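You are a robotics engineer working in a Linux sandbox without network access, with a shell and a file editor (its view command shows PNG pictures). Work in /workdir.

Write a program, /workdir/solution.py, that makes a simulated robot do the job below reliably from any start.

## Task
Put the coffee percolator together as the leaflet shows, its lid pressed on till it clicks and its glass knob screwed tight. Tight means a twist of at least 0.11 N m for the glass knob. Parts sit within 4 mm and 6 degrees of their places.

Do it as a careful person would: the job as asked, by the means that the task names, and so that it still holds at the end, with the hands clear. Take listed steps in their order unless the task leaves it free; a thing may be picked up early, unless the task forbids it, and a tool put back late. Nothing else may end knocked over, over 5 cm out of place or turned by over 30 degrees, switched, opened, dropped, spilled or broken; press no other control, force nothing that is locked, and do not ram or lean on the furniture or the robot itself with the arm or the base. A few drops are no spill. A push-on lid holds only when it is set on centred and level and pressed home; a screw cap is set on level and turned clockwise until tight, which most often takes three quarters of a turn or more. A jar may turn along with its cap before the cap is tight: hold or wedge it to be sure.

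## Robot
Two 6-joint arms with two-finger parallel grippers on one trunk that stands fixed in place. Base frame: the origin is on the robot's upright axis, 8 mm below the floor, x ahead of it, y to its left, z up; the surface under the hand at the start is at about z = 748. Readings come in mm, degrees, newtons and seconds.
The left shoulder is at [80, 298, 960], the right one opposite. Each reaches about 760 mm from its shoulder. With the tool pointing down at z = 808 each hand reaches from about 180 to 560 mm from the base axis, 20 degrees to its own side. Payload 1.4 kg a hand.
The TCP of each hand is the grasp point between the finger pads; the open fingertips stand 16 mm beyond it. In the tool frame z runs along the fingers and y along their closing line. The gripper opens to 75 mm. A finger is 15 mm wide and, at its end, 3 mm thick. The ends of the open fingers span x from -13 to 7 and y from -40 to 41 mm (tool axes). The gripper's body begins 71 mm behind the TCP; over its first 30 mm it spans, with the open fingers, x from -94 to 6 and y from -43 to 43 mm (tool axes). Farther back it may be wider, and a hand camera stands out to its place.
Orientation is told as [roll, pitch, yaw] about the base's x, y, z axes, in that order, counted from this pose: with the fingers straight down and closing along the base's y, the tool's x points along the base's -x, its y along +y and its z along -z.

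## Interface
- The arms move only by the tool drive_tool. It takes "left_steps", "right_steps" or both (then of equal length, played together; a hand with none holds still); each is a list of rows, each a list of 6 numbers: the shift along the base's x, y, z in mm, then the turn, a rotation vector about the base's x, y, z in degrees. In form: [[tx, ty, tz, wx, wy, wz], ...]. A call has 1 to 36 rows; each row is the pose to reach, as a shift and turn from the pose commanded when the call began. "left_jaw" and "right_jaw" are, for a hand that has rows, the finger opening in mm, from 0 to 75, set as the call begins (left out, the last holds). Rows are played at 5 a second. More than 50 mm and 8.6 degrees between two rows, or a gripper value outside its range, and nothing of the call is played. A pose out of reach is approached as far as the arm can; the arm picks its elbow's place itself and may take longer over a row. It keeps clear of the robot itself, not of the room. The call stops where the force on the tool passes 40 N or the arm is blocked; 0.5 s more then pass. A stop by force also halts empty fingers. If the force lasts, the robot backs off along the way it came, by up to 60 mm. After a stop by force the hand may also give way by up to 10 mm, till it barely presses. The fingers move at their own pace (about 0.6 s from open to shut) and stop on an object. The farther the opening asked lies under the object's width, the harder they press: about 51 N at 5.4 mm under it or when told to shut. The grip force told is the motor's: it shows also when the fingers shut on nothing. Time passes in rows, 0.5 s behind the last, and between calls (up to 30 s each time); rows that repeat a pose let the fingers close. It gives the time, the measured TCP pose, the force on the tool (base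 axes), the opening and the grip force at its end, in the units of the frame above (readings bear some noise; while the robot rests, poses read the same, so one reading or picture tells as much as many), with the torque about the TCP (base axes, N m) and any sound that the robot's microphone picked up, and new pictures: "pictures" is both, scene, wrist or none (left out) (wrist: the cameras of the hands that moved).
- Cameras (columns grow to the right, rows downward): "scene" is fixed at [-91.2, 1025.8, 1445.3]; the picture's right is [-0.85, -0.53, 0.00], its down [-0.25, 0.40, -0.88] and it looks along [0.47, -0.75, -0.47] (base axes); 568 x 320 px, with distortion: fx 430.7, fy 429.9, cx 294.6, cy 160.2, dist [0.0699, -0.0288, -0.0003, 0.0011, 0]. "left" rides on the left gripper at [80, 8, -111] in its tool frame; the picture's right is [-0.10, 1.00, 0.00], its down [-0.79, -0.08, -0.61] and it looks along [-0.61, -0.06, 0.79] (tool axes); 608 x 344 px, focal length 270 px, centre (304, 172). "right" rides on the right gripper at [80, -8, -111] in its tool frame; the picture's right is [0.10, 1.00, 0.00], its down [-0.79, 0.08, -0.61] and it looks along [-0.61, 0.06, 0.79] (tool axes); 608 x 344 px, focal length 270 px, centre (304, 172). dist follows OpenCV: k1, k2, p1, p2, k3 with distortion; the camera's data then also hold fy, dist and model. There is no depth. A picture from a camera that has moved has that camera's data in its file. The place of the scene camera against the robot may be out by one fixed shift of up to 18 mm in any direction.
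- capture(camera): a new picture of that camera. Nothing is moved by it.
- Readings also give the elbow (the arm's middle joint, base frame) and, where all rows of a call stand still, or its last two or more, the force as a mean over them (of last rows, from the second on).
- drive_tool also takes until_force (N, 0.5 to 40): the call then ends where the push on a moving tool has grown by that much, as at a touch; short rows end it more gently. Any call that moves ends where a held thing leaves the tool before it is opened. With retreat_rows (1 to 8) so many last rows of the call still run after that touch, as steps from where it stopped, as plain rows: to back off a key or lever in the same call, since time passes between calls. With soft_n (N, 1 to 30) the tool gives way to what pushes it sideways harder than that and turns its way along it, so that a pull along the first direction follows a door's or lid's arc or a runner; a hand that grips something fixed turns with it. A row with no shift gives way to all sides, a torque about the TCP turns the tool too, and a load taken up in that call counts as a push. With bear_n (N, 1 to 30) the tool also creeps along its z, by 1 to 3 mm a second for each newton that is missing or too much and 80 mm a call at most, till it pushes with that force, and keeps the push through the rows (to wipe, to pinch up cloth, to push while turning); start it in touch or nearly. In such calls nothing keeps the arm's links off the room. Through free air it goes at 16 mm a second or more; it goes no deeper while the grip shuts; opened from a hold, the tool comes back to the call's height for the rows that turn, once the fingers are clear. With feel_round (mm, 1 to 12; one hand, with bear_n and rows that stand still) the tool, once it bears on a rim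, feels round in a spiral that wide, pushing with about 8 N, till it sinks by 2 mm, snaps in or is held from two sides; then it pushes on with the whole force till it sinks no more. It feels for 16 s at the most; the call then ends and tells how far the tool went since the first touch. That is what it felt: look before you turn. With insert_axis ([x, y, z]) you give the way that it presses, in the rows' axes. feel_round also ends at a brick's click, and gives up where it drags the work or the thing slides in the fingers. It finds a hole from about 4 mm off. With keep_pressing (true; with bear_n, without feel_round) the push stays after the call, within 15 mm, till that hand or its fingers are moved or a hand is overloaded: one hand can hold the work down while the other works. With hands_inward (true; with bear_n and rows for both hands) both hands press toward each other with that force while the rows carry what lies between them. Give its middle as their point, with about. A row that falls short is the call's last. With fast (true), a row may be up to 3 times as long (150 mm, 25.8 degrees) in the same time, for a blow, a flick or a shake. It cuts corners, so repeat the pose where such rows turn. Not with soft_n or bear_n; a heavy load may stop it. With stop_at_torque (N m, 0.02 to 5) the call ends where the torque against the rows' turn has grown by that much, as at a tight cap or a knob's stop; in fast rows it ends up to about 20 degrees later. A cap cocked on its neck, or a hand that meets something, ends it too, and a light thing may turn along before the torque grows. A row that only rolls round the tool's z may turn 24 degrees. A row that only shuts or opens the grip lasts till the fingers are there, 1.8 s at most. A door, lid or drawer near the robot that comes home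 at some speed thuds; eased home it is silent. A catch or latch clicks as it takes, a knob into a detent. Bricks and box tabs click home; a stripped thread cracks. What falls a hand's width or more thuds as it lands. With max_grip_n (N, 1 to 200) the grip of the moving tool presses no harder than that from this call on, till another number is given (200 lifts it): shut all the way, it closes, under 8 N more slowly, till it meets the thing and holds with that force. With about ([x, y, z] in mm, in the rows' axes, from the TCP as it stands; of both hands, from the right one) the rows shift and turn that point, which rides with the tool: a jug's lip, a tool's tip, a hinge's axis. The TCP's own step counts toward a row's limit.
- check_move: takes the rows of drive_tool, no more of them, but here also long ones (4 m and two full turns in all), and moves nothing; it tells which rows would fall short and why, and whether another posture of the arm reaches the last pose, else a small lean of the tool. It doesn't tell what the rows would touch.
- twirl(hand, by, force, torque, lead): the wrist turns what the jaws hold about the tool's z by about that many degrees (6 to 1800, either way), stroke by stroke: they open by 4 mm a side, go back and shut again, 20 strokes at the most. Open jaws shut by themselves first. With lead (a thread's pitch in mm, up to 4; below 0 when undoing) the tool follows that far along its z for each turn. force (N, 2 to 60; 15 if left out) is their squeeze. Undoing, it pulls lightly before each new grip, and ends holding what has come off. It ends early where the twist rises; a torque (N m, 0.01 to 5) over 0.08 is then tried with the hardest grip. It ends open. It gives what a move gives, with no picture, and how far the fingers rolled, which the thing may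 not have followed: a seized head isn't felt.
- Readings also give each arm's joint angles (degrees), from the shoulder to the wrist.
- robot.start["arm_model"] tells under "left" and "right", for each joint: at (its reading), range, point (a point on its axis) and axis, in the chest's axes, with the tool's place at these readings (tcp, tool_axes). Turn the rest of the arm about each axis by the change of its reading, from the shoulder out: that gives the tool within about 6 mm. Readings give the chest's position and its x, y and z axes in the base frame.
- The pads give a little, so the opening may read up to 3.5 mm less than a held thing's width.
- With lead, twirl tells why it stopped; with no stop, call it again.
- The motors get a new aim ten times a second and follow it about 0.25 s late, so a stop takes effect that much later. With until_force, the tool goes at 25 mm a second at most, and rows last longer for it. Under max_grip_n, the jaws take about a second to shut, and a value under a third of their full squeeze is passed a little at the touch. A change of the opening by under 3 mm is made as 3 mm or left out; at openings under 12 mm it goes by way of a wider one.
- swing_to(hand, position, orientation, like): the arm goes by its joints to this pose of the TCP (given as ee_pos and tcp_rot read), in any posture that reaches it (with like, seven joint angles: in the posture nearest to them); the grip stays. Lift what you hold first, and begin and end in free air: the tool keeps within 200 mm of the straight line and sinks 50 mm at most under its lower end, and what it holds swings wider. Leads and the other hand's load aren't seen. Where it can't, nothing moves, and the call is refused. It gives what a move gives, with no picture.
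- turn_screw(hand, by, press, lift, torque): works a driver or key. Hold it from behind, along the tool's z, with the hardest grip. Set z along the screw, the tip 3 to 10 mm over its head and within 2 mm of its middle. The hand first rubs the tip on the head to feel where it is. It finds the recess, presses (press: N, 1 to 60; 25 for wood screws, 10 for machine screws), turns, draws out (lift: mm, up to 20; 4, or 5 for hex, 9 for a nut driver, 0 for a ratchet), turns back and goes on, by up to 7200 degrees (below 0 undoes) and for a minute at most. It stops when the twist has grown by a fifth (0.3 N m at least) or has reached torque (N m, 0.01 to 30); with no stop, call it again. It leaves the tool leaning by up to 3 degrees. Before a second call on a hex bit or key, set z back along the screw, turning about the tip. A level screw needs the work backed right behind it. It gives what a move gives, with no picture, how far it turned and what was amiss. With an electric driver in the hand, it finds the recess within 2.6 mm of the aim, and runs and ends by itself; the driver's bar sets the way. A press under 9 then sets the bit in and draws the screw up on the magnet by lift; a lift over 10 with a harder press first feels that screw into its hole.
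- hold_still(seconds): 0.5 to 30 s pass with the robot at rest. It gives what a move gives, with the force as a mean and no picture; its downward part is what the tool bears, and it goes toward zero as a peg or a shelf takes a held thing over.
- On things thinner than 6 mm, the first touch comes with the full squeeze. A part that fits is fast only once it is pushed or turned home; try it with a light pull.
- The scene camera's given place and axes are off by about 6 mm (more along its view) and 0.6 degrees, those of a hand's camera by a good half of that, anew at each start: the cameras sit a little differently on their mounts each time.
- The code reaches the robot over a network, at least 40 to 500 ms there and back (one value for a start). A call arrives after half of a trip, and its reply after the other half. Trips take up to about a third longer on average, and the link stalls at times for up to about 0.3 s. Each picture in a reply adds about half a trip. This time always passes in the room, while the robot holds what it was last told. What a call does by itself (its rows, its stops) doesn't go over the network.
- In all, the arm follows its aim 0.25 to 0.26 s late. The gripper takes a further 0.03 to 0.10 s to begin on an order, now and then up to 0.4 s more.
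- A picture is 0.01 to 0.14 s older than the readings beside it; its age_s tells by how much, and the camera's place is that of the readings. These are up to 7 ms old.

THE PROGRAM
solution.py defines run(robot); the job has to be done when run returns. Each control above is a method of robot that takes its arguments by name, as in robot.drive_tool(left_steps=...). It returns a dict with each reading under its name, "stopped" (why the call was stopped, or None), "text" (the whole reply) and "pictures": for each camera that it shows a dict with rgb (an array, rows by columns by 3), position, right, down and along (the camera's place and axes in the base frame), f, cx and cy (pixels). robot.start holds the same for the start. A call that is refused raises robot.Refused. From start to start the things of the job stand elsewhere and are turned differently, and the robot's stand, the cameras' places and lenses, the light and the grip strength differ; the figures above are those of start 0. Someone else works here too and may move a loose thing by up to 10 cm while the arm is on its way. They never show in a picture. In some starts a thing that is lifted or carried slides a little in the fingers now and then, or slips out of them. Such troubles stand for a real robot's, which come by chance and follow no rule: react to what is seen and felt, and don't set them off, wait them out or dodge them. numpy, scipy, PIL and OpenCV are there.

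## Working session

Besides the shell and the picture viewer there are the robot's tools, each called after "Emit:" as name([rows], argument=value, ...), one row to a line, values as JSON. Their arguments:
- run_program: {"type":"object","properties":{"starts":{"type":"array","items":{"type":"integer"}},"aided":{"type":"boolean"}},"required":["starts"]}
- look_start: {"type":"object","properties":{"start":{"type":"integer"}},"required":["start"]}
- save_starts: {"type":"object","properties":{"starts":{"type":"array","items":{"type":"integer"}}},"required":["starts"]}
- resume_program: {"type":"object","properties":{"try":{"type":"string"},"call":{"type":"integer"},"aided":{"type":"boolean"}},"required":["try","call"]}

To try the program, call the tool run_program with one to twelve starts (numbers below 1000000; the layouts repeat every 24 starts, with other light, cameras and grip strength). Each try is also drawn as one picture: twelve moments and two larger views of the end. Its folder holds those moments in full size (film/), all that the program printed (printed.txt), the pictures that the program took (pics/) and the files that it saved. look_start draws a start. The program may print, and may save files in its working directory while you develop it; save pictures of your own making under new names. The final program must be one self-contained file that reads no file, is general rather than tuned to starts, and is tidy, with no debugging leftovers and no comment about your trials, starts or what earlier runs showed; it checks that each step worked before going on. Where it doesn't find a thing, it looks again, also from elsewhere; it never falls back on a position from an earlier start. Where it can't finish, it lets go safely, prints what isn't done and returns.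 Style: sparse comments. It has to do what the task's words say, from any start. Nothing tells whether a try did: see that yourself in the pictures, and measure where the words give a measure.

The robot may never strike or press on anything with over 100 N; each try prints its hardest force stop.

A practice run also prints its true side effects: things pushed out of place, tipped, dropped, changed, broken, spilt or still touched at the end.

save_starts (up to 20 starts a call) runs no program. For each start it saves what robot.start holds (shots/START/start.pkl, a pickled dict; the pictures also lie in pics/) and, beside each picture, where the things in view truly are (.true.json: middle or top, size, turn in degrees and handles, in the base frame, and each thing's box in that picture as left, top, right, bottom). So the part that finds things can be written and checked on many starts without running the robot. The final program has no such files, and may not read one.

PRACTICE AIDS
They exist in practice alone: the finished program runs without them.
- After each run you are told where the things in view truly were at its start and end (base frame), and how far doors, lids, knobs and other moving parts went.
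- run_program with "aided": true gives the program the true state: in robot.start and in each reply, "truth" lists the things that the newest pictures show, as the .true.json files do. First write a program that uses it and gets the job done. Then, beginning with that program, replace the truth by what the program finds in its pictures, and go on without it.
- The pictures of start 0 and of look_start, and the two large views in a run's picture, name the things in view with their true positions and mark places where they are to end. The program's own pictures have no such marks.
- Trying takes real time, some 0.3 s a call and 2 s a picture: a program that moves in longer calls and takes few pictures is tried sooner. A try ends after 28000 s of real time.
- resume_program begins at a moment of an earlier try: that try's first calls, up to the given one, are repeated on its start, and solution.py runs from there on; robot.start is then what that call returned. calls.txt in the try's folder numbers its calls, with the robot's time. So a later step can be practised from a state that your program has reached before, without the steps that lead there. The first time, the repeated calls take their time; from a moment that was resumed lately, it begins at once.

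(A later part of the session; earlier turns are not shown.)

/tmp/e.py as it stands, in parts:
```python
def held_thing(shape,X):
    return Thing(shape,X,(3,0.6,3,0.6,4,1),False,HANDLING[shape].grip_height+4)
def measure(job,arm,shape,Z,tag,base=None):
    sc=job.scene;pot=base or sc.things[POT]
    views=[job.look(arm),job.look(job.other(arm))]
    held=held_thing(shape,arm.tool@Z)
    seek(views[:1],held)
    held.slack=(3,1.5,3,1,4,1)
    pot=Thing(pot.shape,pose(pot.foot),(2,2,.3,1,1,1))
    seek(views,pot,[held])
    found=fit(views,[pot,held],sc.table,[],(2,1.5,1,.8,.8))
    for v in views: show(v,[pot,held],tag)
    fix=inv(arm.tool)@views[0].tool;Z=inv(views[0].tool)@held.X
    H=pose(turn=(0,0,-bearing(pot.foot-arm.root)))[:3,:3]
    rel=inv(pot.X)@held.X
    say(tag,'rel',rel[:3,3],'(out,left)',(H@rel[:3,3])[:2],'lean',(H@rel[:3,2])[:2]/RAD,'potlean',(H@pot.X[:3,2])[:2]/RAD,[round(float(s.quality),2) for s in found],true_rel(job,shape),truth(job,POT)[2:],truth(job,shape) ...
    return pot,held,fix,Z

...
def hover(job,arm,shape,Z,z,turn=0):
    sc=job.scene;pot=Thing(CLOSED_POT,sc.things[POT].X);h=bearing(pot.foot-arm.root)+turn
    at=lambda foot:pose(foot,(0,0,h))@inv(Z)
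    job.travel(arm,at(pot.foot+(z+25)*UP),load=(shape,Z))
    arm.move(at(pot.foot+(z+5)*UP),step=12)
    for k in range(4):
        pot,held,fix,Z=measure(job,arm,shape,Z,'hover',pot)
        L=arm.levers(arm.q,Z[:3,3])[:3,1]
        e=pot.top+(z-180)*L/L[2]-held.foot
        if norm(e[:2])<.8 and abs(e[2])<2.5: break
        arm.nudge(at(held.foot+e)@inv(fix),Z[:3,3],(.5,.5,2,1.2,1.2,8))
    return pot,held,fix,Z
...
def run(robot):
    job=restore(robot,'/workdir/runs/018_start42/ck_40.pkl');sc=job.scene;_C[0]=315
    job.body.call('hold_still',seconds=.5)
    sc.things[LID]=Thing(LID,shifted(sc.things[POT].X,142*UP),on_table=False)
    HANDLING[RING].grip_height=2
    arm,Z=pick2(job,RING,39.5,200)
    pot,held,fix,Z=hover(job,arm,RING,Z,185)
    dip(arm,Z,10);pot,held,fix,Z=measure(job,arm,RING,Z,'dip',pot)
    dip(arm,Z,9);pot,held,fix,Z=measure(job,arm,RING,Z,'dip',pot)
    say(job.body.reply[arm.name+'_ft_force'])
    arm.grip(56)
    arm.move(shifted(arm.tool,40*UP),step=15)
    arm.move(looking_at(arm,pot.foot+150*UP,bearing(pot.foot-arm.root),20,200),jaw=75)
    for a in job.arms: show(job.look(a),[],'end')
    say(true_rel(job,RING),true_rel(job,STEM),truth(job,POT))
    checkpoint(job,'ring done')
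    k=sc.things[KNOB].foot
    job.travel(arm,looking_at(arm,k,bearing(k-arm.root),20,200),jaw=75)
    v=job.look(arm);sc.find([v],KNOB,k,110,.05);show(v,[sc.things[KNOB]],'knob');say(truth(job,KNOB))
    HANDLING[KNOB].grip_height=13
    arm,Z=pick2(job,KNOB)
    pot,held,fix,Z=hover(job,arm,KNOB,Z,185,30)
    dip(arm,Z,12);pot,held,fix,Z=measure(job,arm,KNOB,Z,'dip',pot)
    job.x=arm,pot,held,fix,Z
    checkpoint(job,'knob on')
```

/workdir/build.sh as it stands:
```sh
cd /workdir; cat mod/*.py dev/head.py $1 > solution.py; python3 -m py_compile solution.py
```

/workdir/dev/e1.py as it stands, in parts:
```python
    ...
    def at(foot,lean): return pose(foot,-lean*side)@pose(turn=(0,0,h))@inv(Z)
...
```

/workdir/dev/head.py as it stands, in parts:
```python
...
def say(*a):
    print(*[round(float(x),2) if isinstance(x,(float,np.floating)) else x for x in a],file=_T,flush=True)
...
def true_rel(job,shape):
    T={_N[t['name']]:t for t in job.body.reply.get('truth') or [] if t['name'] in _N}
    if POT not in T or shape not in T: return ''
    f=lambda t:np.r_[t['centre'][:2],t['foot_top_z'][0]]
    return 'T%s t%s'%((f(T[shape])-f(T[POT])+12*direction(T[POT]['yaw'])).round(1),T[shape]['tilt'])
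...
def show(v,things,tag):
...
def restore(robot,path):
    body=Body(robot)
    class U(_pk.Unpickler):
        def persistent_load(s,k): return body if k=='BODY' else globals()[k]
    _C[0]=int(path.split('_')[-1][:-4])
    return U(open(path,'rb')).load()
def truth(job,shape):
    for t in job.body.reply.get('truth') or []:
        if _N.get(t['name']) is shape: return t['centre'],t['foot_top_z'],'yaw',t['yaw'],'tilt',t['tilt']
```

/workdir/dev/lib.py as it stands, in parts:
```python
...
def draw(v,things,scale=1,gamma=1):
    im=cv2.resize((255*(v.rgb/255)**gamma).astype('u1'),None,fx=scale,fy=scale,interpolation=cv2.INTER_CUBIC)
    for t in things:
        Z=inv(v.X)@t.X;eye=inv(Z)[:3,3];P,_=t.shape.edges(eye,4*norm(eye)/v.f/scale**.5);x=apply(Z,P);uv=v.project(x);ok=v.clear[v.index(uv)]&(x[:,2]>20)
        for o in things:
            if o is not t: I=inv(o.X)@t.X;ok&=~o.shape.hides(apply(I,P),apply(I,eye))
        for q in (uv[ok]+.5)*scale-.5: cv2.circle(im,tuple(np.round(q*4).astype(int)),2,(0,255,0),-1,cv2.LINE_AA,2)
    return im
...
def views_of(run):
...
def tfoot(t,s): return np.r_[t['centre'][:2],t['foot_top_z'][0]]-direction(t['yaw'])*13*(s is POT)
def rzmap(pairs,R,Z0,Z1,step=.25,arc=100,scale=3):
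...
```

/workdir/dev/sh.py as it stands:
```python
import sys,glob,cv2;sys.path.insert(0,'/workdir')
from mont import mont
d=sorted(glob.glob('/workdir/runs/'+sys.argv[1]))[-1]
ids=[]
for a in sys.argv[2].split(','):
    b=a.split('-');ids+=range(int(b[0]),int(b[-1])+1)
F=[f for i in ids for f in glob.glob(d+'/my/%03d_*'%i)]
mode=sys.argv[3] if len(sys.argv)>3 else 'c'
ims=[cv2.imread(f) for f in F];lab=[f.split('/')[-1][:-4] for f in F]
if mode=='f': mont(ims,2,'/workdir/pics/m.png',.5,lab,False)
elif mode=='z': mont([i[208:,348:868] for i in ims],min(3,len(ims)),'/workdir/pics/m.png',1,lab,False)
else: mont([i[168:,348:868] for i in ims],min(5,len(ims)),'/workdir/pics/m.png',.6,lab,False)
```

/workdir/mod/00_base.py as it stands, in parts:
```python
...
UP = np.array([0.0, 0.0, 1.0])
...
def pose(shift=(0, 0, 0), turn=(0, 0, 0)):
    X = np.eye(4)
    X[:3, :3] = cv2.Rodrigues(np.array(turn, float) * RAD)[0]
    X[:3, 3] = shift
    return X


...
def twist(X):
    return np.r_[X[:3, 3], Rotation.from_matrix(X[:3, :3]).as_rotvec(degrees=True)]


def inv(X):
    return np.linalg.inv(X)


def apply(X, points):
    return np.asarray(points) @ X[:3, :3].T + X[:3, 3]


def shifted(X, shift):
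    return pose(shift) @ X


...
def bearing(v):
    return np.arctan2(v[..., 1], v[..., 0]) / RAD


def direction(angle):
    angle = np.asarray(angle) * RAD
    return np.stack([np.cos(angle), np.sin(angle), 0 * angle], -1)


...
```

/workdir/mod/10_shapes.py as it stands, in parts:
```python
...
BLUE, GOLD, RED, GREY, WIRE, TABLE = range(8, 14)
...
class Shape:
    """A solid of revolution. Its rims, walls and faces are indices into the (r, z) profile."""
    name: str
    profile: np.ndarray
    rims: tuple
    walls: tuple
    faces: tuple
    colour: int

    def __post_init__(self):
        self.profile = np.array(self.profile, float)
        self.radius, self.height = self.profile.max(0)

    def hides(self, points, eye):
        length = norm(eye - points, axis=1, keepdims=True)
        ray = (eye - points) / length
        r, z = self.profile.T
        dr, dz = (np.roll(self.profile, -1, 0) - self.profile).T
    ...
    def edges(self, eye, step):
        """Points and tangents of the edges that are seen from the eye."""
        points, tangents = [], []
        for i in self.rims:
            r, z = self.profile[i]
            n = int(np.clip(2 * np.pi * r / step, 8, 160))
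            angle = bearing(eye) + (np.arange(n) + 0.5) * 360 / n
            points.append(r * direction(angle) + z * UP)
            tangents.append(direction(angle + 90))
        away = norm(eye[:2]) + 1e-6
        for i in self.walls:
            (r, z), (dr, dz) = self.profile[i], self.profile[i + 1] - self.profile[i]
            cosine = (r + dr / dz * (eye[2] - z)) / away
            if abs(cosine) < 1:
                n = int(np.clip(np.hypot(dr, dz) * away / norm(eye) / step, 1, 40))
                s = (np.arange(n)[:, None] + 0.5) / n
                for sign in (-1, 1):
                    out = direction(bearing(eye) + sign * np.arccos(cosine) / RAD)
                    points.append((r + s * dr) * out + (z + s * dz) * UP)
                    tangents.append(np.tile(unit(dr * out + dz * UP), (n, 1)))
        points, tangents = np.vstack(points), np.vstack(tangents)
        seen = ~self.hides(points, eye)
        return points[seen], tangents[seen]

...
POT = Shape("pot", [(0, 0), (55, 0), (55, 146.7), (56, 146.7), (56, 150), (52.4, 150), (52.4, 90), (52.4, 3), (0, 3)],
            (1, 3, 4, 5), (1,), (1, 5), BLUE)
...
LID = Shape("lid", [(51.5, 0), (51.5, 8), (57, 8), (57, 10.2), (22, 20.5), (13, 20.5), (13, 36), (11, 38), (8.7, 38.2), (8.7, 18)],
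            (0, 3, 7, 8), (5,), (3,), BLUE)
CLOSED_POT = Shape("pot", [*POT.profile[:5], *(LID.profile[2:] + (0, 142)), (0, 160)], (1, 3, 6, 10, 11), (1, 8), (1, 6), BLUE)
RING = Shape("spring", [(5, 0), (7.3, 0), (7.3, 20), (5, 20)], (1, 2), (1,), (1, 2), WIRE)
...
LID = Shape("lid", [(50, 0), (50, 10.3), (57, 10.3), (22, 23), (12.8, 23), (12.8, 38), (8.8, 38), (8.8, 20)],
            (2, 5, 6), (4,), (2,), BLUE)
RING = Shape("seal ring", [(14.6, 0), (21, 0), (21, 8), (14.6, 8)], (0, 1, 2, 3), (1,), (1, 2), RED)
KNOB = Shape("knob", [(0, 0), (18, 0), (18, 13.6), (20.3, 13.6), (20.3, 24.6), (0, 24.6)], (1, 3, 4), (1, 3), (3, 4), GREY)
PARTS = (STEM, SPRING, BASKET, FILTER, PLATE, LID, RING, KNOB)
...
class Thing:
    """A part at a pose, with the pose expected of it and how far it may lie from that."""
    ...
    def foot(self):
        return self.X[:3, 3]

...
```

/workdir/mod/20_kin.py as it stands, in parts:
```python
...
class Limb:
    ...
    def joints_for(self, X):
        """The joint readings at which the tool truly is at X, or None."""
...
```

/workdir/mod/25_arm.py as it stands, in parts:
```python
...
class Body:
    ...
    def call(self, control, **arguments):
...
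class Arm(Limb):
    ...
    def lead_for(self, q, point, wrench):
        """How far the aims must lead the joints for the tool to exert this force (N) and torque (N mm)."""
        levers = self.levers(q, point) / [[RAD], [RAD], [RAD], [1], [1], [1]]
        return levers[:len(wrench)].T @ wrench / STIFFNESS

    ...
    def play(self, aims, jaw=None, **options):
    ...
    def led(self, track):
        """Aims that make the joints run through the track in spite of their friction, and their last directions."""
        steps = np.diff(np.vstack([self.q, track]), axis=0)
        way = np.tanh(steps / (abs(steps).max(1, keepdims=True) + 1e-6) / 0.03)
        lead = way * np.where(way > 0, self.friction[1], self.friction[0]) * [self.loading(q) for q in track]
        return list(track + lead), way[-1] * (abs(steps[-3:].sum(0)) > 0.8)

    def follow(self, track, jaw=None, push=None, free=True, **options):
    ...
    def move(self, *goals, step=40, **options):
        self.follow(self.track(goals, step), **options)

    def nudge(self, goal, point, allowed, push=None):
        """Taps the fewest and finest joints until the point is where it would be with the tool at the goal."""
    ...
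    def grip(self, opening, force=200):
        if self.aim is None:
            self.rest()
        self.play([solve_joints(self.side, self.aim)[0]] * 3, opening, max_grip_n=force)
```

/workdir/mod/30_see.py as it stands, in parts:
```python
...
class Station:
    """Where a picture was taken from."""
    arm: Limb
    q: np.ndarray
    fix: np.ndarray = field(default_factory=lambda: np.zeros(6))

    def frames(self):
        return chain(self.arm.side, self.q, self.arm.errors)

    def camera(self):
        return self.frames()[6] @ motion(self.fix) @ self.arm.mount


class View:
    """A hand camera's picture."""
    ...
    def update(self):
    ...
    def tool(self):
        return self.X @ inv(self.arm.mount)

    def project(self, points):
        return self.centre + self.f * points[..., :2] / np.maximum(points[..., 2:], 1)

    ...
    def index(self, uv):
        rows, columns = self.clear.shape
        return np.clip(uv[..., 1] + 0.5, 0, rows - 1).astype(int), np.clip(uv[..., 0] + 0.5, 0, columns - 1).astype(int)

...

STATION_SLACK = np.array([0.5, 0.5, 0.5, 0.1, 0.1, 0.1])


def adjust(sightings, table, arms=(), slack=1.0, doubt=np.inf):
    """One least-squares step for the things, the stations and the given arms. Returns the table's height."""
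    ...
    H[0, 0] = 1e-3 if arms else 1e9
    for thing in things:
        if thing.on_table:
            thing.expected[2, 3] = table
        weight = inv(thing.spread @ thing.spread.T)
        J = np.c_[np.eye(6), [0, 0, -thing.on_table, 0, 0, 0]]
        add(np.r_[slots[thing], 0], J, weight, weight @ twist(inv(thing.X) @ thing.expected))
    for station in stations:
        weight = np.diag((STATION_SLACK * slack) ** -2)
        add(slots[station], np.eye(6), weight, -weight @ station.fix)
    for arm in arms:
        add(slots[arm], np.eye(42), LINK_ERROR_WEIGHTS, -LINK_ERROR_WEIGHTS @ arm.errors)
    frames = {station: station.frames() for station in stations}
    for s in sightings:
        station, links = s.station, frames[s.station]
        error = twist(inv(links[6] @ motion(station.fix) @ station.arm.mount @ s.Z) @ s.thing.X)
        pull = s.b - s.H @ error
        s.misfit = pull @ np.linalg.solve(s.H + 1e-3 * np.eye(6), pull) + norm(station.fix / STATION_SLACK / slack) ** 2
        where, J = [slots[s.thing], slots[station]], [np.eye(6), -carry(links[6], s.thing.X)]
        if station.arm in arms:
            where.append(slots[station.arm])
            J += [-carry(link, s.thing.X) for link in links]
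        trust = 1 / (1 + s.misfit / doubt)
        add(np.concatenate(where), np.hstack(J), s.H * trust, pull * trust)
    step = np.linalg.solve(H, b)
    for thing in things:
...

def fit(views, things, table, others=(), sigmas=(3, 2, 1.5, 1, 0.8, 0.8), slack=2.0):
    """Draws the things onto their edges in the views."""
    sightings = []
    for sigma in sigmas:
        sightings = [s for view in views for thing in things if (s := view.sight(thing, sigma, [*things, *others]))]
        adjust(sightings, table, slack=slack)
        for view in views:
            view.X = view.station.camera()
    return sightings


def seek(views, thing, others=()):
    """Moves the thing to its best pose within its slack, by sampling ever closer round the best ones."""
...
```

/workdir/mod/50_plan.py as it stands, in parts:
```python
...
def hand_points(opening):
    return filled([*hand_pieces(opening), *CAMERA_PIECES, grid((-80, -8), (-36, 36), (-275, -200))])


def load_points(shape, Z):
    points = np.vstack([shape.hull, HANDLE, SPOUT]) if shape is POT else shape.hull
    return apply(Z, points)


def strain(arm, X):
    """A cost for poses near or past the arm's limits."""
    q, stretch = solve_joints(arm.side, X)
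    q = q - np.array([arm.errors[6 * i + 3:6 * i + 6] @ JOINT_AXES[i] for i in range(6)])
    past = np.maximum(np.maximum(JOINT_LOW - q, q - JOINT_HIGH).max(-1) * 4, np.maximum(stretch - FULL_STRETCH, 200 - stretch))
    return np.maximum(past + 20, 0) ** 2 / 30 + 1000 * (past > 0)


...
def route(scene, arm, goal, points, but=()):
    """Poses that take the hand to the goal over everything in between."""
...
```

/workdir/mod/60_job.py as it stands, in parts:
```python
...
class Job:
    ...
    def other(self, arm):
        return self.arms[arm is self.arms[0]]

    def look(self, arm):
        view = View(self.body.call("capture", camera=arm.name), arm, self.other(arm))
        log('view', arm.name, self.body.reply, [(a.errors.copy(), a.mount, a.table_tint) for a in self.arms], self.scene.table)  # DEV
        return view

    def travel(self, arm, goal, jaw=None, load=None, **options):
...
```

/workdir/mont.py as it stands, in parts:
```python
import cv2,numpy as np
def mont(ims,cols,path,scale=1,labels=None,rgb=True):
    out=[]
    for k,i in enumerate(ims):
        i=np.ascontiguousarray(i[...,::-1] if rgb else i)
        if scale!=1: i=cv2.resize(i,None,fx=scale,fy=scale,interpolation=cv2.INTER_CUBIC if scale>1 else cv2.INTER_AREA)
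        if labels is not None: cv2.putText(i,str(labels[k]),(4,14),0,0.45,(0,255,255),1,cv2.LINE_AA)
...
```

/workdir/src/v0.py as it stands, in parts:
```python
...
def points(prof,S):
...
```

View /workdir/pics/m.png

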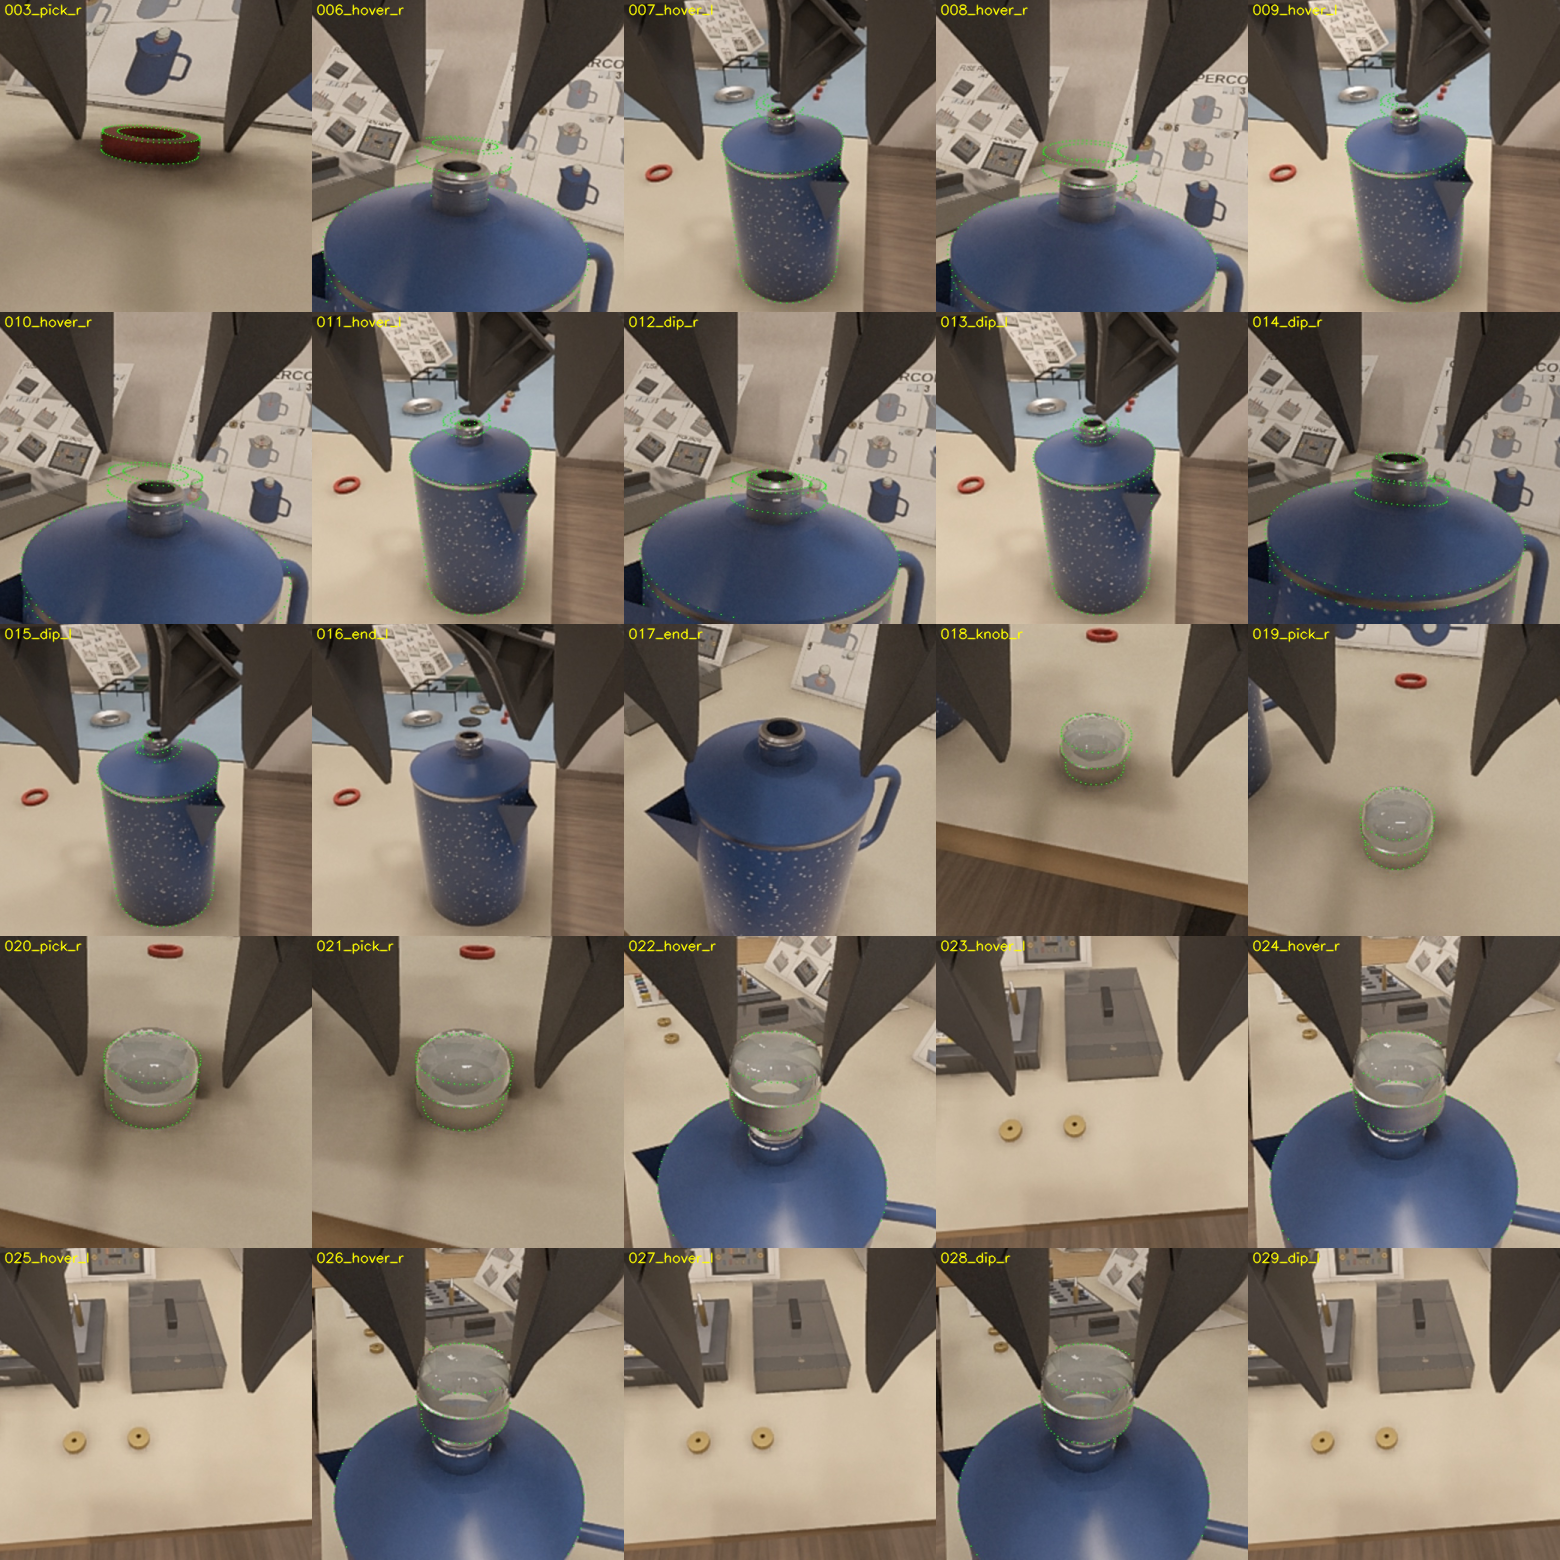

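```bash
cd /workdir && cat > t.py <<'E'
exec(open('/workdir/dev/lib.py').read())
V=views_of('020_start42')
print([(v.clock,v.T[RING]['centre']) for v in V[:5] if RING in v.T])
P=[];ims=[]
for k in (21,23,25,27):
    v=V[k];pot=Thing(CLOSED_POT,pose((416,-54,v.table)),(3,3,3,.2,.2,1),False)
    f=tfoot(v.T[KNOB],KNOB)-(416,-53,747)
    t=Thing(KNOB,pose(pot.foot+f));seek([v],pot,[t]);fit([v],[pot],v.table,[t],slack=.01)
    t=Thing(KNOB,pose(pot.foot+f),(.1,.1,.1,.05,.05,1),False);fit([v],[t],v.table,sigmas=(1,1),slack=.01);print(pot.foot,t.foot-pot.foot-f)
    P.append((v,t))
im=draw(v,[t,pot],6)[::-1,::-1];ims.append(im[6*130:6*260,6*250:6*360])
ims.append(rzmap(P,25,-4,35,scale=5,arc=80))
ims.append(rzmap(P,25,-4,35,scale=5,arc=180))
mont(ims,3,'pics/m.png')
E
python3 t.py
```

```text
[(349.1, [682.0, -79.0, 751.0]), (363.4, [682.0, -79.0, 751.0]), (366.7, [682.0, -79.0, 751.0]), (376.2, [670.0, -141.0, 751.0]), (376.2, [670.0, -141.0, 751.0])]
[416.42 -52.68 748.02] [0.01 0.05 0.07]
[416.69 -52.92 748.3 ] [-0.03 -0.05 -0.05]
[416.95 -53.21 748.25] [0.01 0.03 0.05]
[416.63 -53.18 747.53] [-0.02 -0.03 -0.03]
```

View /workdir/pics/m.png

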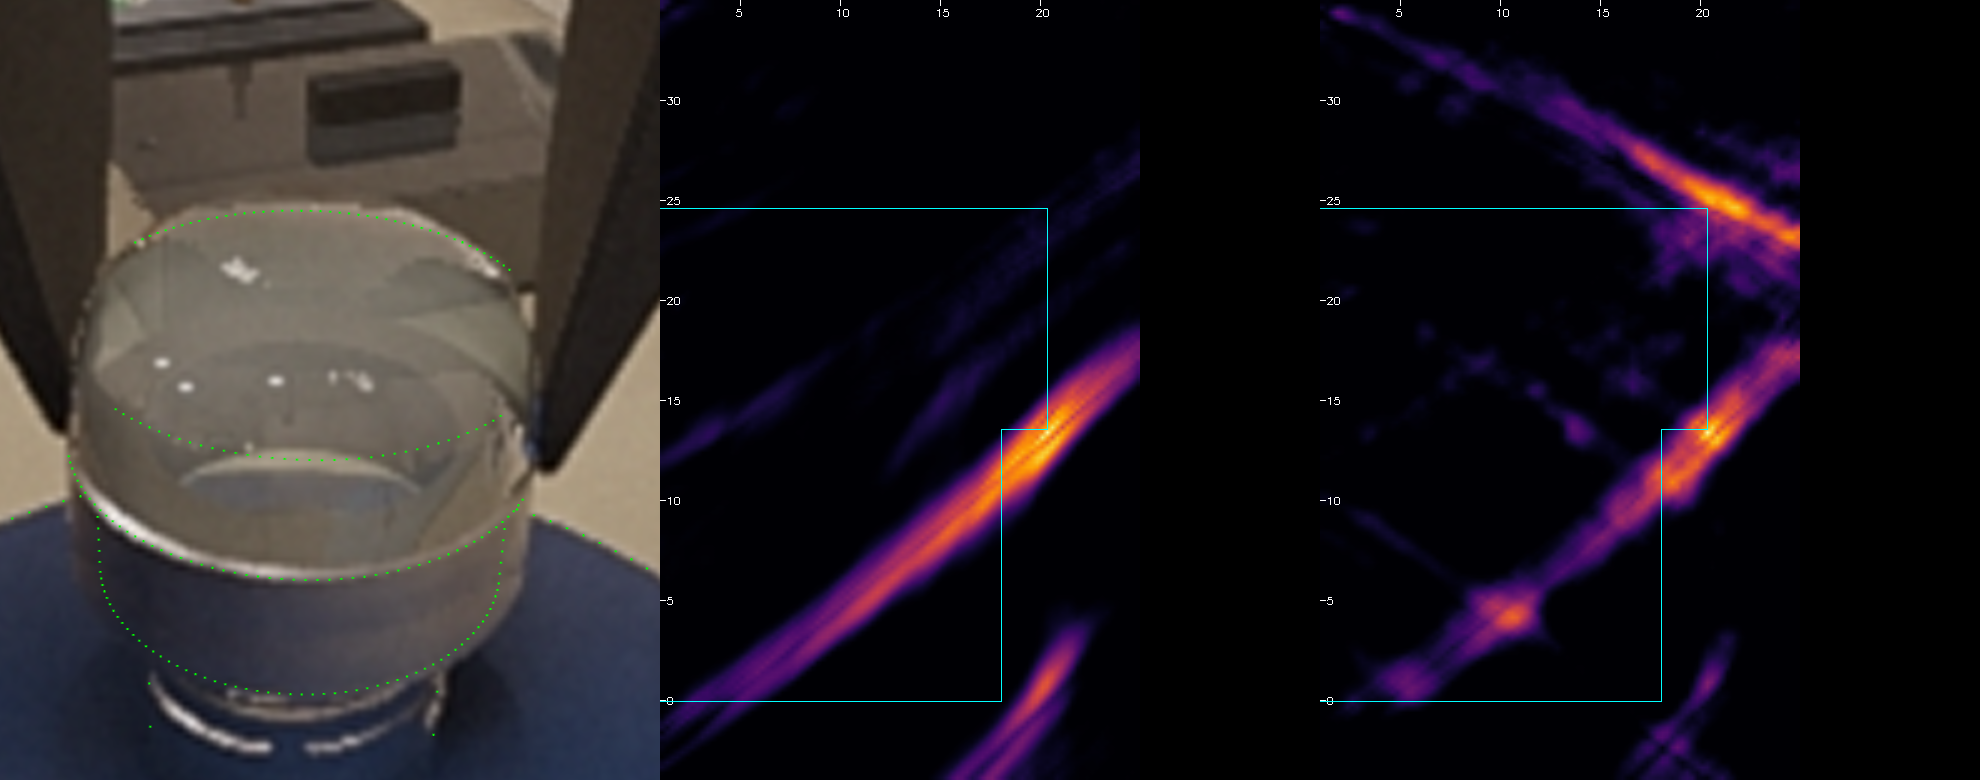

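```bash
cd /workdir && python3 - <<'E'
p='/workdir/mod/10_shapes.py';s=open(p).read()
a=s.index('KNOB = Shape');b=s.index('PARTS =')
s=s[:a]+'''KNOB = Shape("knob", [(0, 0), (20.4, 0.6), (20.5, 13.3), (19.6, 14), (19.4, 22.5), (16.5, 27.5), (9, 30.5), (0, 31)],
             (1, 2), (1, 3, 4, 5), (3, 4, 5), GREY, (4, 5, 6))
'''+s[b:]
s=s.replace('''Its rims, walls and faces are indices into the (r, z) profile."""''','''Rims, walls, faces and brows (rims seen only in outline) index its (r, z) profile."""''')
s=s.replace("    colour: int\n","    colour: int\n    brows: tuple = ()\n")
s=s.replace('''        for i in self.rims:
''','''        for i in self.rims + self.brows:
''').replace('''            points.append(r * direction(angle) + z * UP)
''','''            if i in self.brows:
                facing = [dz * (direction(angle) @ eye - r) > dr * (eye[2] - z) for dr, dz in np.diff(self.profile[i - 1:i + 2], axis=0)]
                angle = angle[facing[0] != facing[1]]
            points.append(r * direction(angle) + z * UP)
''')
open(p,'w').write(s)
p='/workdir/mod/30_see.py';s=open(p).read()
s=s.replace('''    fix: np.ndarray = field(default_factory=lambda: np.zeros(6))
''','''    fix: np.ndarray = field(default_factory=lambda: np.zeros(6))
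    slack: tuple = (0.5, 0.5, 0.5, 0.1, 0.1, 0.1)
''').replace('''"""Where a picture was taken from."""''','''"""Where a picture was taken from: joint readings, a correction of the tool's pose, and how large that may be."""''')
s=s.replace('''STATION_SLACK = np.array([0.5, 0.5, 0.5, 0.1, 0.1, 0.1])


''','')
s=s.replace("np.diag((STATION_SLACK * slack) ** -2)","np.diag((np.array(station.slack) * slack) ** -2)").replace("station.fix / STATION_SLACK / slack","station.fix / station.slack / slack")
s=s.replace("sigmas=(3, 2, 1.5, 1, 0.8, 0.8), slack=2.0)","sigmas=(2, 1.5, 1, 0.8, 0.8), slack=1.0)")
s=s.replace('''    def project(self, points):''','''    def shift(self, by):
        """Takes the picture to have been made that far from where the readings say, and only roughly there."""
        self.station.fix[:3] += by @ self.tool[:3, :3]
        self.station.slack = (5, 5, 5, 0.3, 0.3, 0.3)
        self.update()

    def project(self, points):''')
open(p,'w').write(s)

p='/workdir/dev/e0.py';s=open(p).read()
a=s.index('def measure');b=s.index('    H=pose(turn')
s=s[:a]+'''def measure(job,arm,shape,Z,tag,base=None):
    sc=job.scene;pot=base or sc.things[POT]
    own,aside=views=[job.look(arm),job.look(job.other(arm))]
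    held=held_thing(shape,own.tool@Z)
    pots=[Thing(pot.shape,pose(pot.foot),(3,3,2,.4,.4,1),False,150) for v in views]
    for v,p in zip(views,pots):
        seek([v],p,[held]);fit([v],[p],0,[held],slack=.01)
    pot=pots[0];d=pot.top-pots[1].top
    own.station.slack=(.01,)*6;aside.shift(d)
    seek(views,held,[pot])
    found=fit(views,[pot,held],sc.table)
    for v in views: show(v,[pot,held],tag)
    fix=np.eye(4);Z=inv(own.tool)@held.X;say('   d',d)
'''+s[b:]
s=s.replace("    job.travel(arm,at(pot.foot+(z+25)*UP),load=(shape,Z))","    arm.move(*route(sc,arm,at(pot.foot+(z+30)*UP),np.vstack([hand_points(45),load_points(shape,Z)])))")
open(p,'w').write(s)
p='/workdir/dev/e2.py';s=open(p).read()
s=s.replace("RING,39.5","RING,38").replace("grip_height=13","grip_height=5").replace("185,30)","185,0)")
open(p,'w').write(s)
E
cat dev/e0.py dev/e2.py > /tmp/e.py; sh build.sh /tmp/e.py
```

```text
(no output)
```

Emit:
resume_program(try="018_start42", call=315, aided=true)

```text
start 42: the program ran to its end; ended at 422 s after 75 calls; force stops 0; side effects: perk knob is still touched; picture: runs/021_start42/film.png
truly, at the start (base frame, mm): percolator pot middle [428.0, -59.0, 822.0], turned -28.0 degrees; pump stem middle [630.0, 14.0, 826.0], turned -86.0 degrees; stem spring middle [348.0, 68.0, 757.0], turned -145.0 degrees; coffee basket middle [537.0, 176.0, 767.0], turned -89.0 degrees; mesh filter middle [407.0, 137.0, 764.0], turned -81.0 degrees; spreader plate middle [683.0, -201.0, 754.0], turned 155.0 degrees; seal ring middle [682.0, -79.0, 751.0], turned -19.0 degrees; percolator lid middle [523.0, -252.0, 766.0], turned -76.0 degrees; glass knob middle [413.0, -212.0, 763.0], turned -80.0 degrees; cover thumb nut middle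 [384.0, 381.0, 753.0], turned -84.0 degrees
truly, at the end (base frame, mm): percolator pot middle [428.0, -58.0, 822.0], turned -28.0 degrees; seal ring middle [417.0, -53.0, 913.0], turned -16.0 degrees; percolator lid middle [416.0, -52.0, 908.0], turned -44.0 degrees; glass knob middle [416.0, -52.0, 941.0], turned -60.0 degrees; cover thumb nut middle [384.0, 381.0, 753.0], turned -84.0 degrees; panel cover middle [564.0, 346.0, 779.0], turned 6.0 degrees; cover thumb nut middle [375.0, 456.0, 753.0], turned -84.0 degrees
```

```bash
cd /workdir && d=$(ls -d runs/*|tail -1); cut -c1-200 $d/log.txt; cat $d/printed.txt | tail -5; python3 dev/sh.py ${d#runs/} 6-20 c
```

```text
seal ring right 11.39 48.0
#1 pick [0.9] [7.28 3.28 1.1 ] [ 40.62  29.28 -34.41]
#2 pick [0.85, 0.85] [6.18 2.41 1.92] [-3.36 -2.32 -0.5 ]
#3 pick [0.88, 0.86] [6.56 3.12 1.57] [-0.73  0.04 -0.83]
 grip 37.7 1.0
#4#5   d [3.01 4.58 0.42]
hover rel [ -5.4   -4.39 191.63] (out,left) [-6.94 -0.54] lean [0.51 0.24] potlean [-0.06  0.06] [0.71, 0.57, 0.74, 0.68] T[ -6.4  -2.6 191. ] t0 ('yaw', -28.0, 'tilt', 0) ('yaw', -18.0)
#6#7   d [2.88 5.16 0.43]
hover rel [  0.42  -1.14 184.57] (out,left) [-0.3  -1.17] lean [0.17 0.24] potlean [-0.06  0.01] [0.72, 0.63, 0.76, 0.65] T[ -1.4   1.4 184. ] t1 ('yaw', -28.0, 'tilt', 0) ('yaw', -19.0)
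#8#9   d [2.79 4.88 0.65]
hover rel [  0.06   0.45 185.08] (out,left) [0.31 0.33] lean [-0.14  0.1 ] potlean [-0.04  0.03] [0.73, 0.66, 0.75, 0.7] T[ -1.4   2.4 184. ] t1 ('yaw', -28.0, 'tilt', 0) ('yaw', -18.0)
#10#11   d [1.57 4.07 0.34]
dip rel [  0.85  -0.56 175.  ] (out,left) [ 0.38 -0.94] lean [2.44 0.83] potlean [-0.55 -0.  ] [0.54, 0.34, 0.74, 0.69] T[ -1.4   2.4 172. ] t10 ('yaw', -28.0, 'tilt', 0) ('yaw', -17.0)
#12#13   d [2.58 4.67 0.44]
dip rel [  0.71  -1.21 172.59] (out,left) [-0.11 -1.4 ] lean [-1.15  1.07] potlean [0.15 0.05] [0.5, 0.38, 0.76, 0.59] T[ -1.4   1.4 171. ] t10 ('yaw', -28.0, 'tilt', 0) ('yaw', -17.0)
[-2.6, -3.2, 1.9]
#14#15T[ -0.4  -0.6 162. ] t0  ([428.0, -59.0, 822.0], [747.0, 897.0], 'yaw', -28.0, 'tilt', 0)
== ck 363 ring done 393.3
  find knob 0.07 [ 428.49 -207.17  748.11] 0.38
#16([413.0, -212.0, 763.0], [747.0, 778.0], 'yaw', -80.0, 'tilt', 0)
knob right 0.0 24.0
#17 pick [0.71] [-11.59  -4.56  -2.2 ] [  8.38   0.28 -53.  ]
#18 pick [0.71, 0.68] [-10.98  -4.73  -2.62] [ 1.82  0.09 -0.35]
#19 pick [0.72, 0.72] [-11.56  -4.66  -2.08] [-1.55 -0.4  -0.35]
#20 pick [0.72, 0.73] [-11.56  -4.65  -2.19] [-0.83 -0.28 -0.38]
 grip 40.0 21.0
#21#22   d [1.77 3.51 0.53]
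hover rel [ -3.35  -2.03 188.22] (out,left) [-3.91  0.23] lean [ 2.33 -0.25] potlean [0.04 0.16] [0.83, 0.76, 0.76, 0.84] T[ -3.4  -1.6 188. ] t1 ('yaw', -28.0, 'tilt', 0) ('yaw', -60.0)
#23#24   d [2.24 2.89 0.83]
hover rel [ -0.05   0.91 184.75] (out,left) [0.47 0.78] lean [ 1.44 -0.26] potlean [0.02 0.2 ] [0.87, 0.83, 0.76, 0.71] T[ -1.4   1.4 185. ] t1 ('yaw', -28.0, 'tilt', 0) ('yaw', -60.0)
#25#26   d [1.52 3.06 0.45]
dip rel [ -0.45  -0.37 178.26] (out,left) [-0.58 -0.05] lean [ 2.43 -0.31] potlean [-0.01  0.24] [0.82, 0.84, 0.77, 0.81] T[ -1.4   0.4 178. ] t0 ('yaw', -28.0, 'tilt', 0) ('yaw', -60.0)
== ck 390 knob on 422.0
```

View /workdir/pics/m.png

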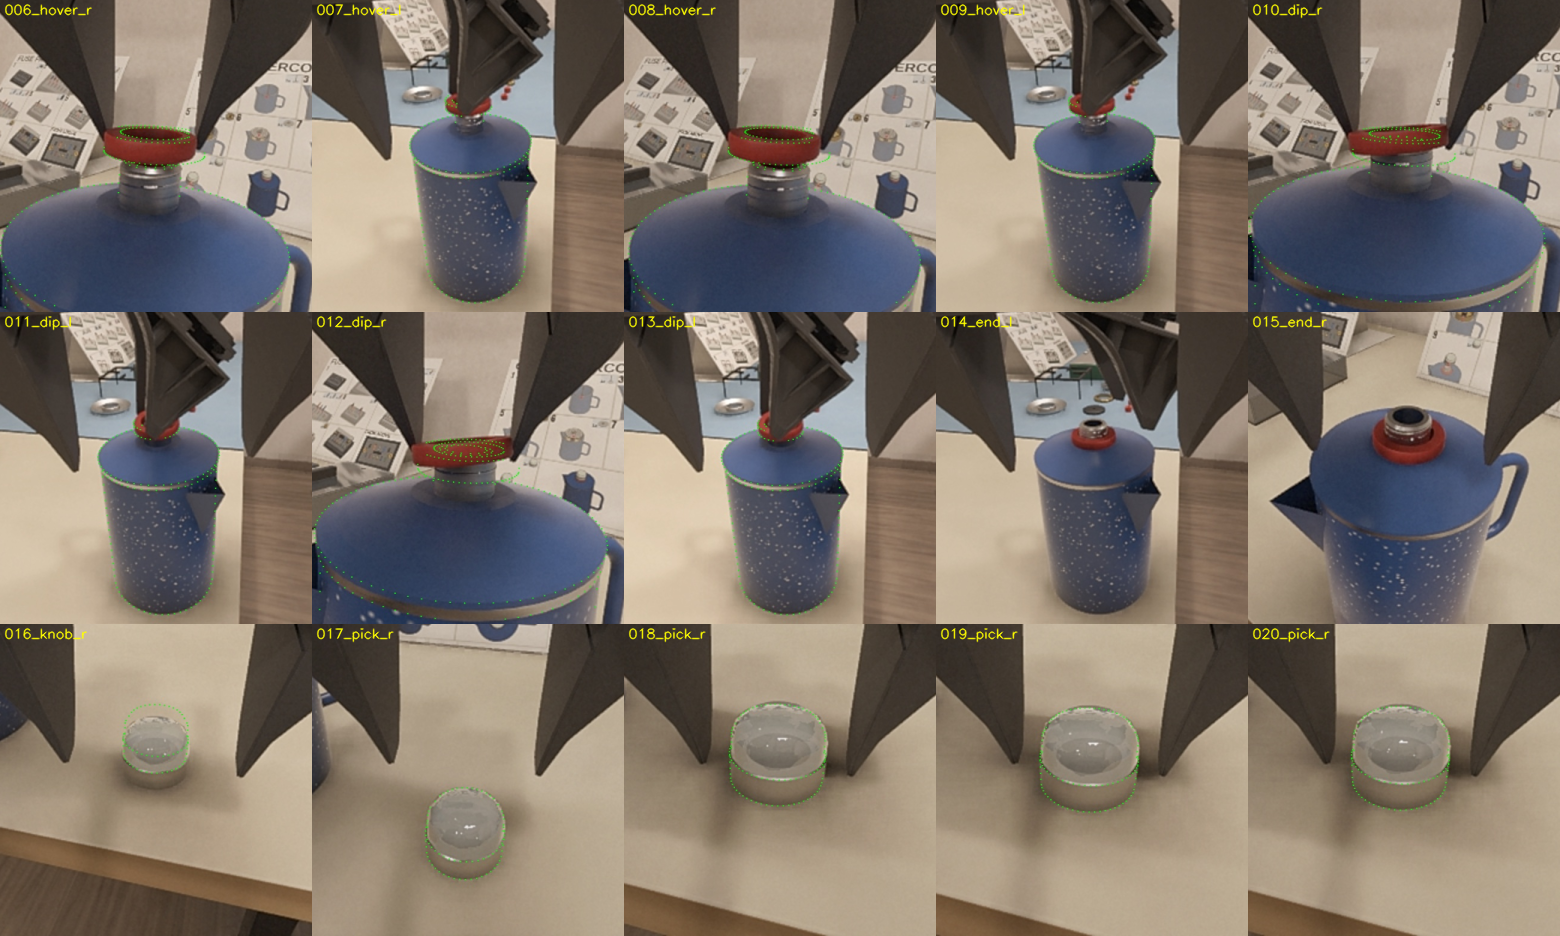

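```bash
cd /workdir
cat > dev/e3.py <<'E'
def run(robot):
    job=restore(robot,'/workdir/runs/021_start42/ck_390.pkl');sc=job.scene
    job.body.call('hold_still',seconds=.5)
    arm,pot,held,fix,Z=job.x;h=bearing(pot.foot-arm.root)
    c=held.foot.copy()
    at=lambda a:pose(c,(0,0,h+a))@inv(Z)
    say([round(float(strain(arm,at(a))),1) for a in range(-90,91,15)])
    a=0
    for stroke in range(7):
        while a>-44:
            track=np.array([arm.joints_for(at(b)) for b in np.arange(a-4.5,a-46,-4.5)]);a-=45
            aims,way=arm.led(track);aims=[q+arm.lead_for(q,Z[:3,3],-6*UP) for q in aims+aims[-1:]*2]
            arm.play(aims);r=job.body.reply
            v=job.look(job.other(arm))
            say(stroke,a,'lag',track[-1]-arm.q,'F',r[arm.name+'_ft_force'],'T',r[arm.name+'_wrist_torque'],'e',apply(arm.tool,Z[:3,3])-c,twist(arm.tool@inv(at(a)))[3:],true_rel(job,KNOB),truth(job,KNOB)[3],truth(job,LID)[3],truth(job,POT)[3])
        arm.play([arm.q]);arm.grip(58)
        c[2]=apply(arm.tool,Z[:3,3])[2]
        arm.follow(np.array([arm.joints_for(at(b)) for b in [*np.arange(a+10,45,10),42,45]]));a=45
        arm.nudge(at(a),Z[:3,3],(1,1,1.5,2,2,8))
        pot,held,fix,Z2=measure(job,arm,KNOB,Z,'regrip',pot)
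        c=held.foot.copy()
        arm.nudge(at(a),Z[:3,3],(1,1,1.5,2,2,8))
        arm.grip(0,25)
    arm.grip(58);arm.move(shifted(arm.tool,50*UP))
E
cat dev/e0.py dev/e3.py > /tmp/e.py; sh build.sh /tmp/e.py
```

```text
(no output)
```

Emit:
resume_program(try="021_start42", call=390, aided=true)

```text
start 42: the program ran to its end; ended at 527 s after 74 calls; force stops 0; side effects: none; picture: runs/022_start42/film.png
truly, at the start (base frame, mm): percolator pot middle [428.0, -59.0, 822.0], turned -28.0 degrees; pump stem middle [630.0, 14.0, 826.0], turned -86.0 degrees; stem spring middle [348.0, 68.0, 757.0], turned -145.0 degrees; coffee basket middle [537.0, 176.0, 767.0], turned -89.0 degrees; mesh filter middle [407.0, 137.0, 764.0], turned -81.0 degrees; spreader plate middle [683.0, -201.0, 754.0], turned 155.0 degrees; seal ring middle [682.0, -79.0, 751.0], turned -19.0 degrees; percolator lid middle [523.0, -252.0, 766.0], turned -76.0 degrees; glass knob middle [413.0, -212.0, 763.0], turned -80.0 degrees; cover thumb nut middle [384.0, 381.0, 753.0], turned -84.0 degrees
truly, at the end (base frame, mm): percolator pot middle [427.0, -59.0, 822.0], turned -29.0 degrees; seal ring middle [416.0, -53.0, 913.0], turned -17.0 degrees; percolator lid middle [416.0, -52.0, 908.0], turned -44.0 degrees; glass knob middle [416.0, -52.0, 934.0], turned 73.0 degrees; cover thumb nut middle [384.0, 381.0, 753.0], turned -84.0 degrees; panel cover middle [564.0, 346.0, 779.0], turned 6.0 degrees; cover thumb nut middle [375.0, 456.0, 753.0], turned -84.0 degrees
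```

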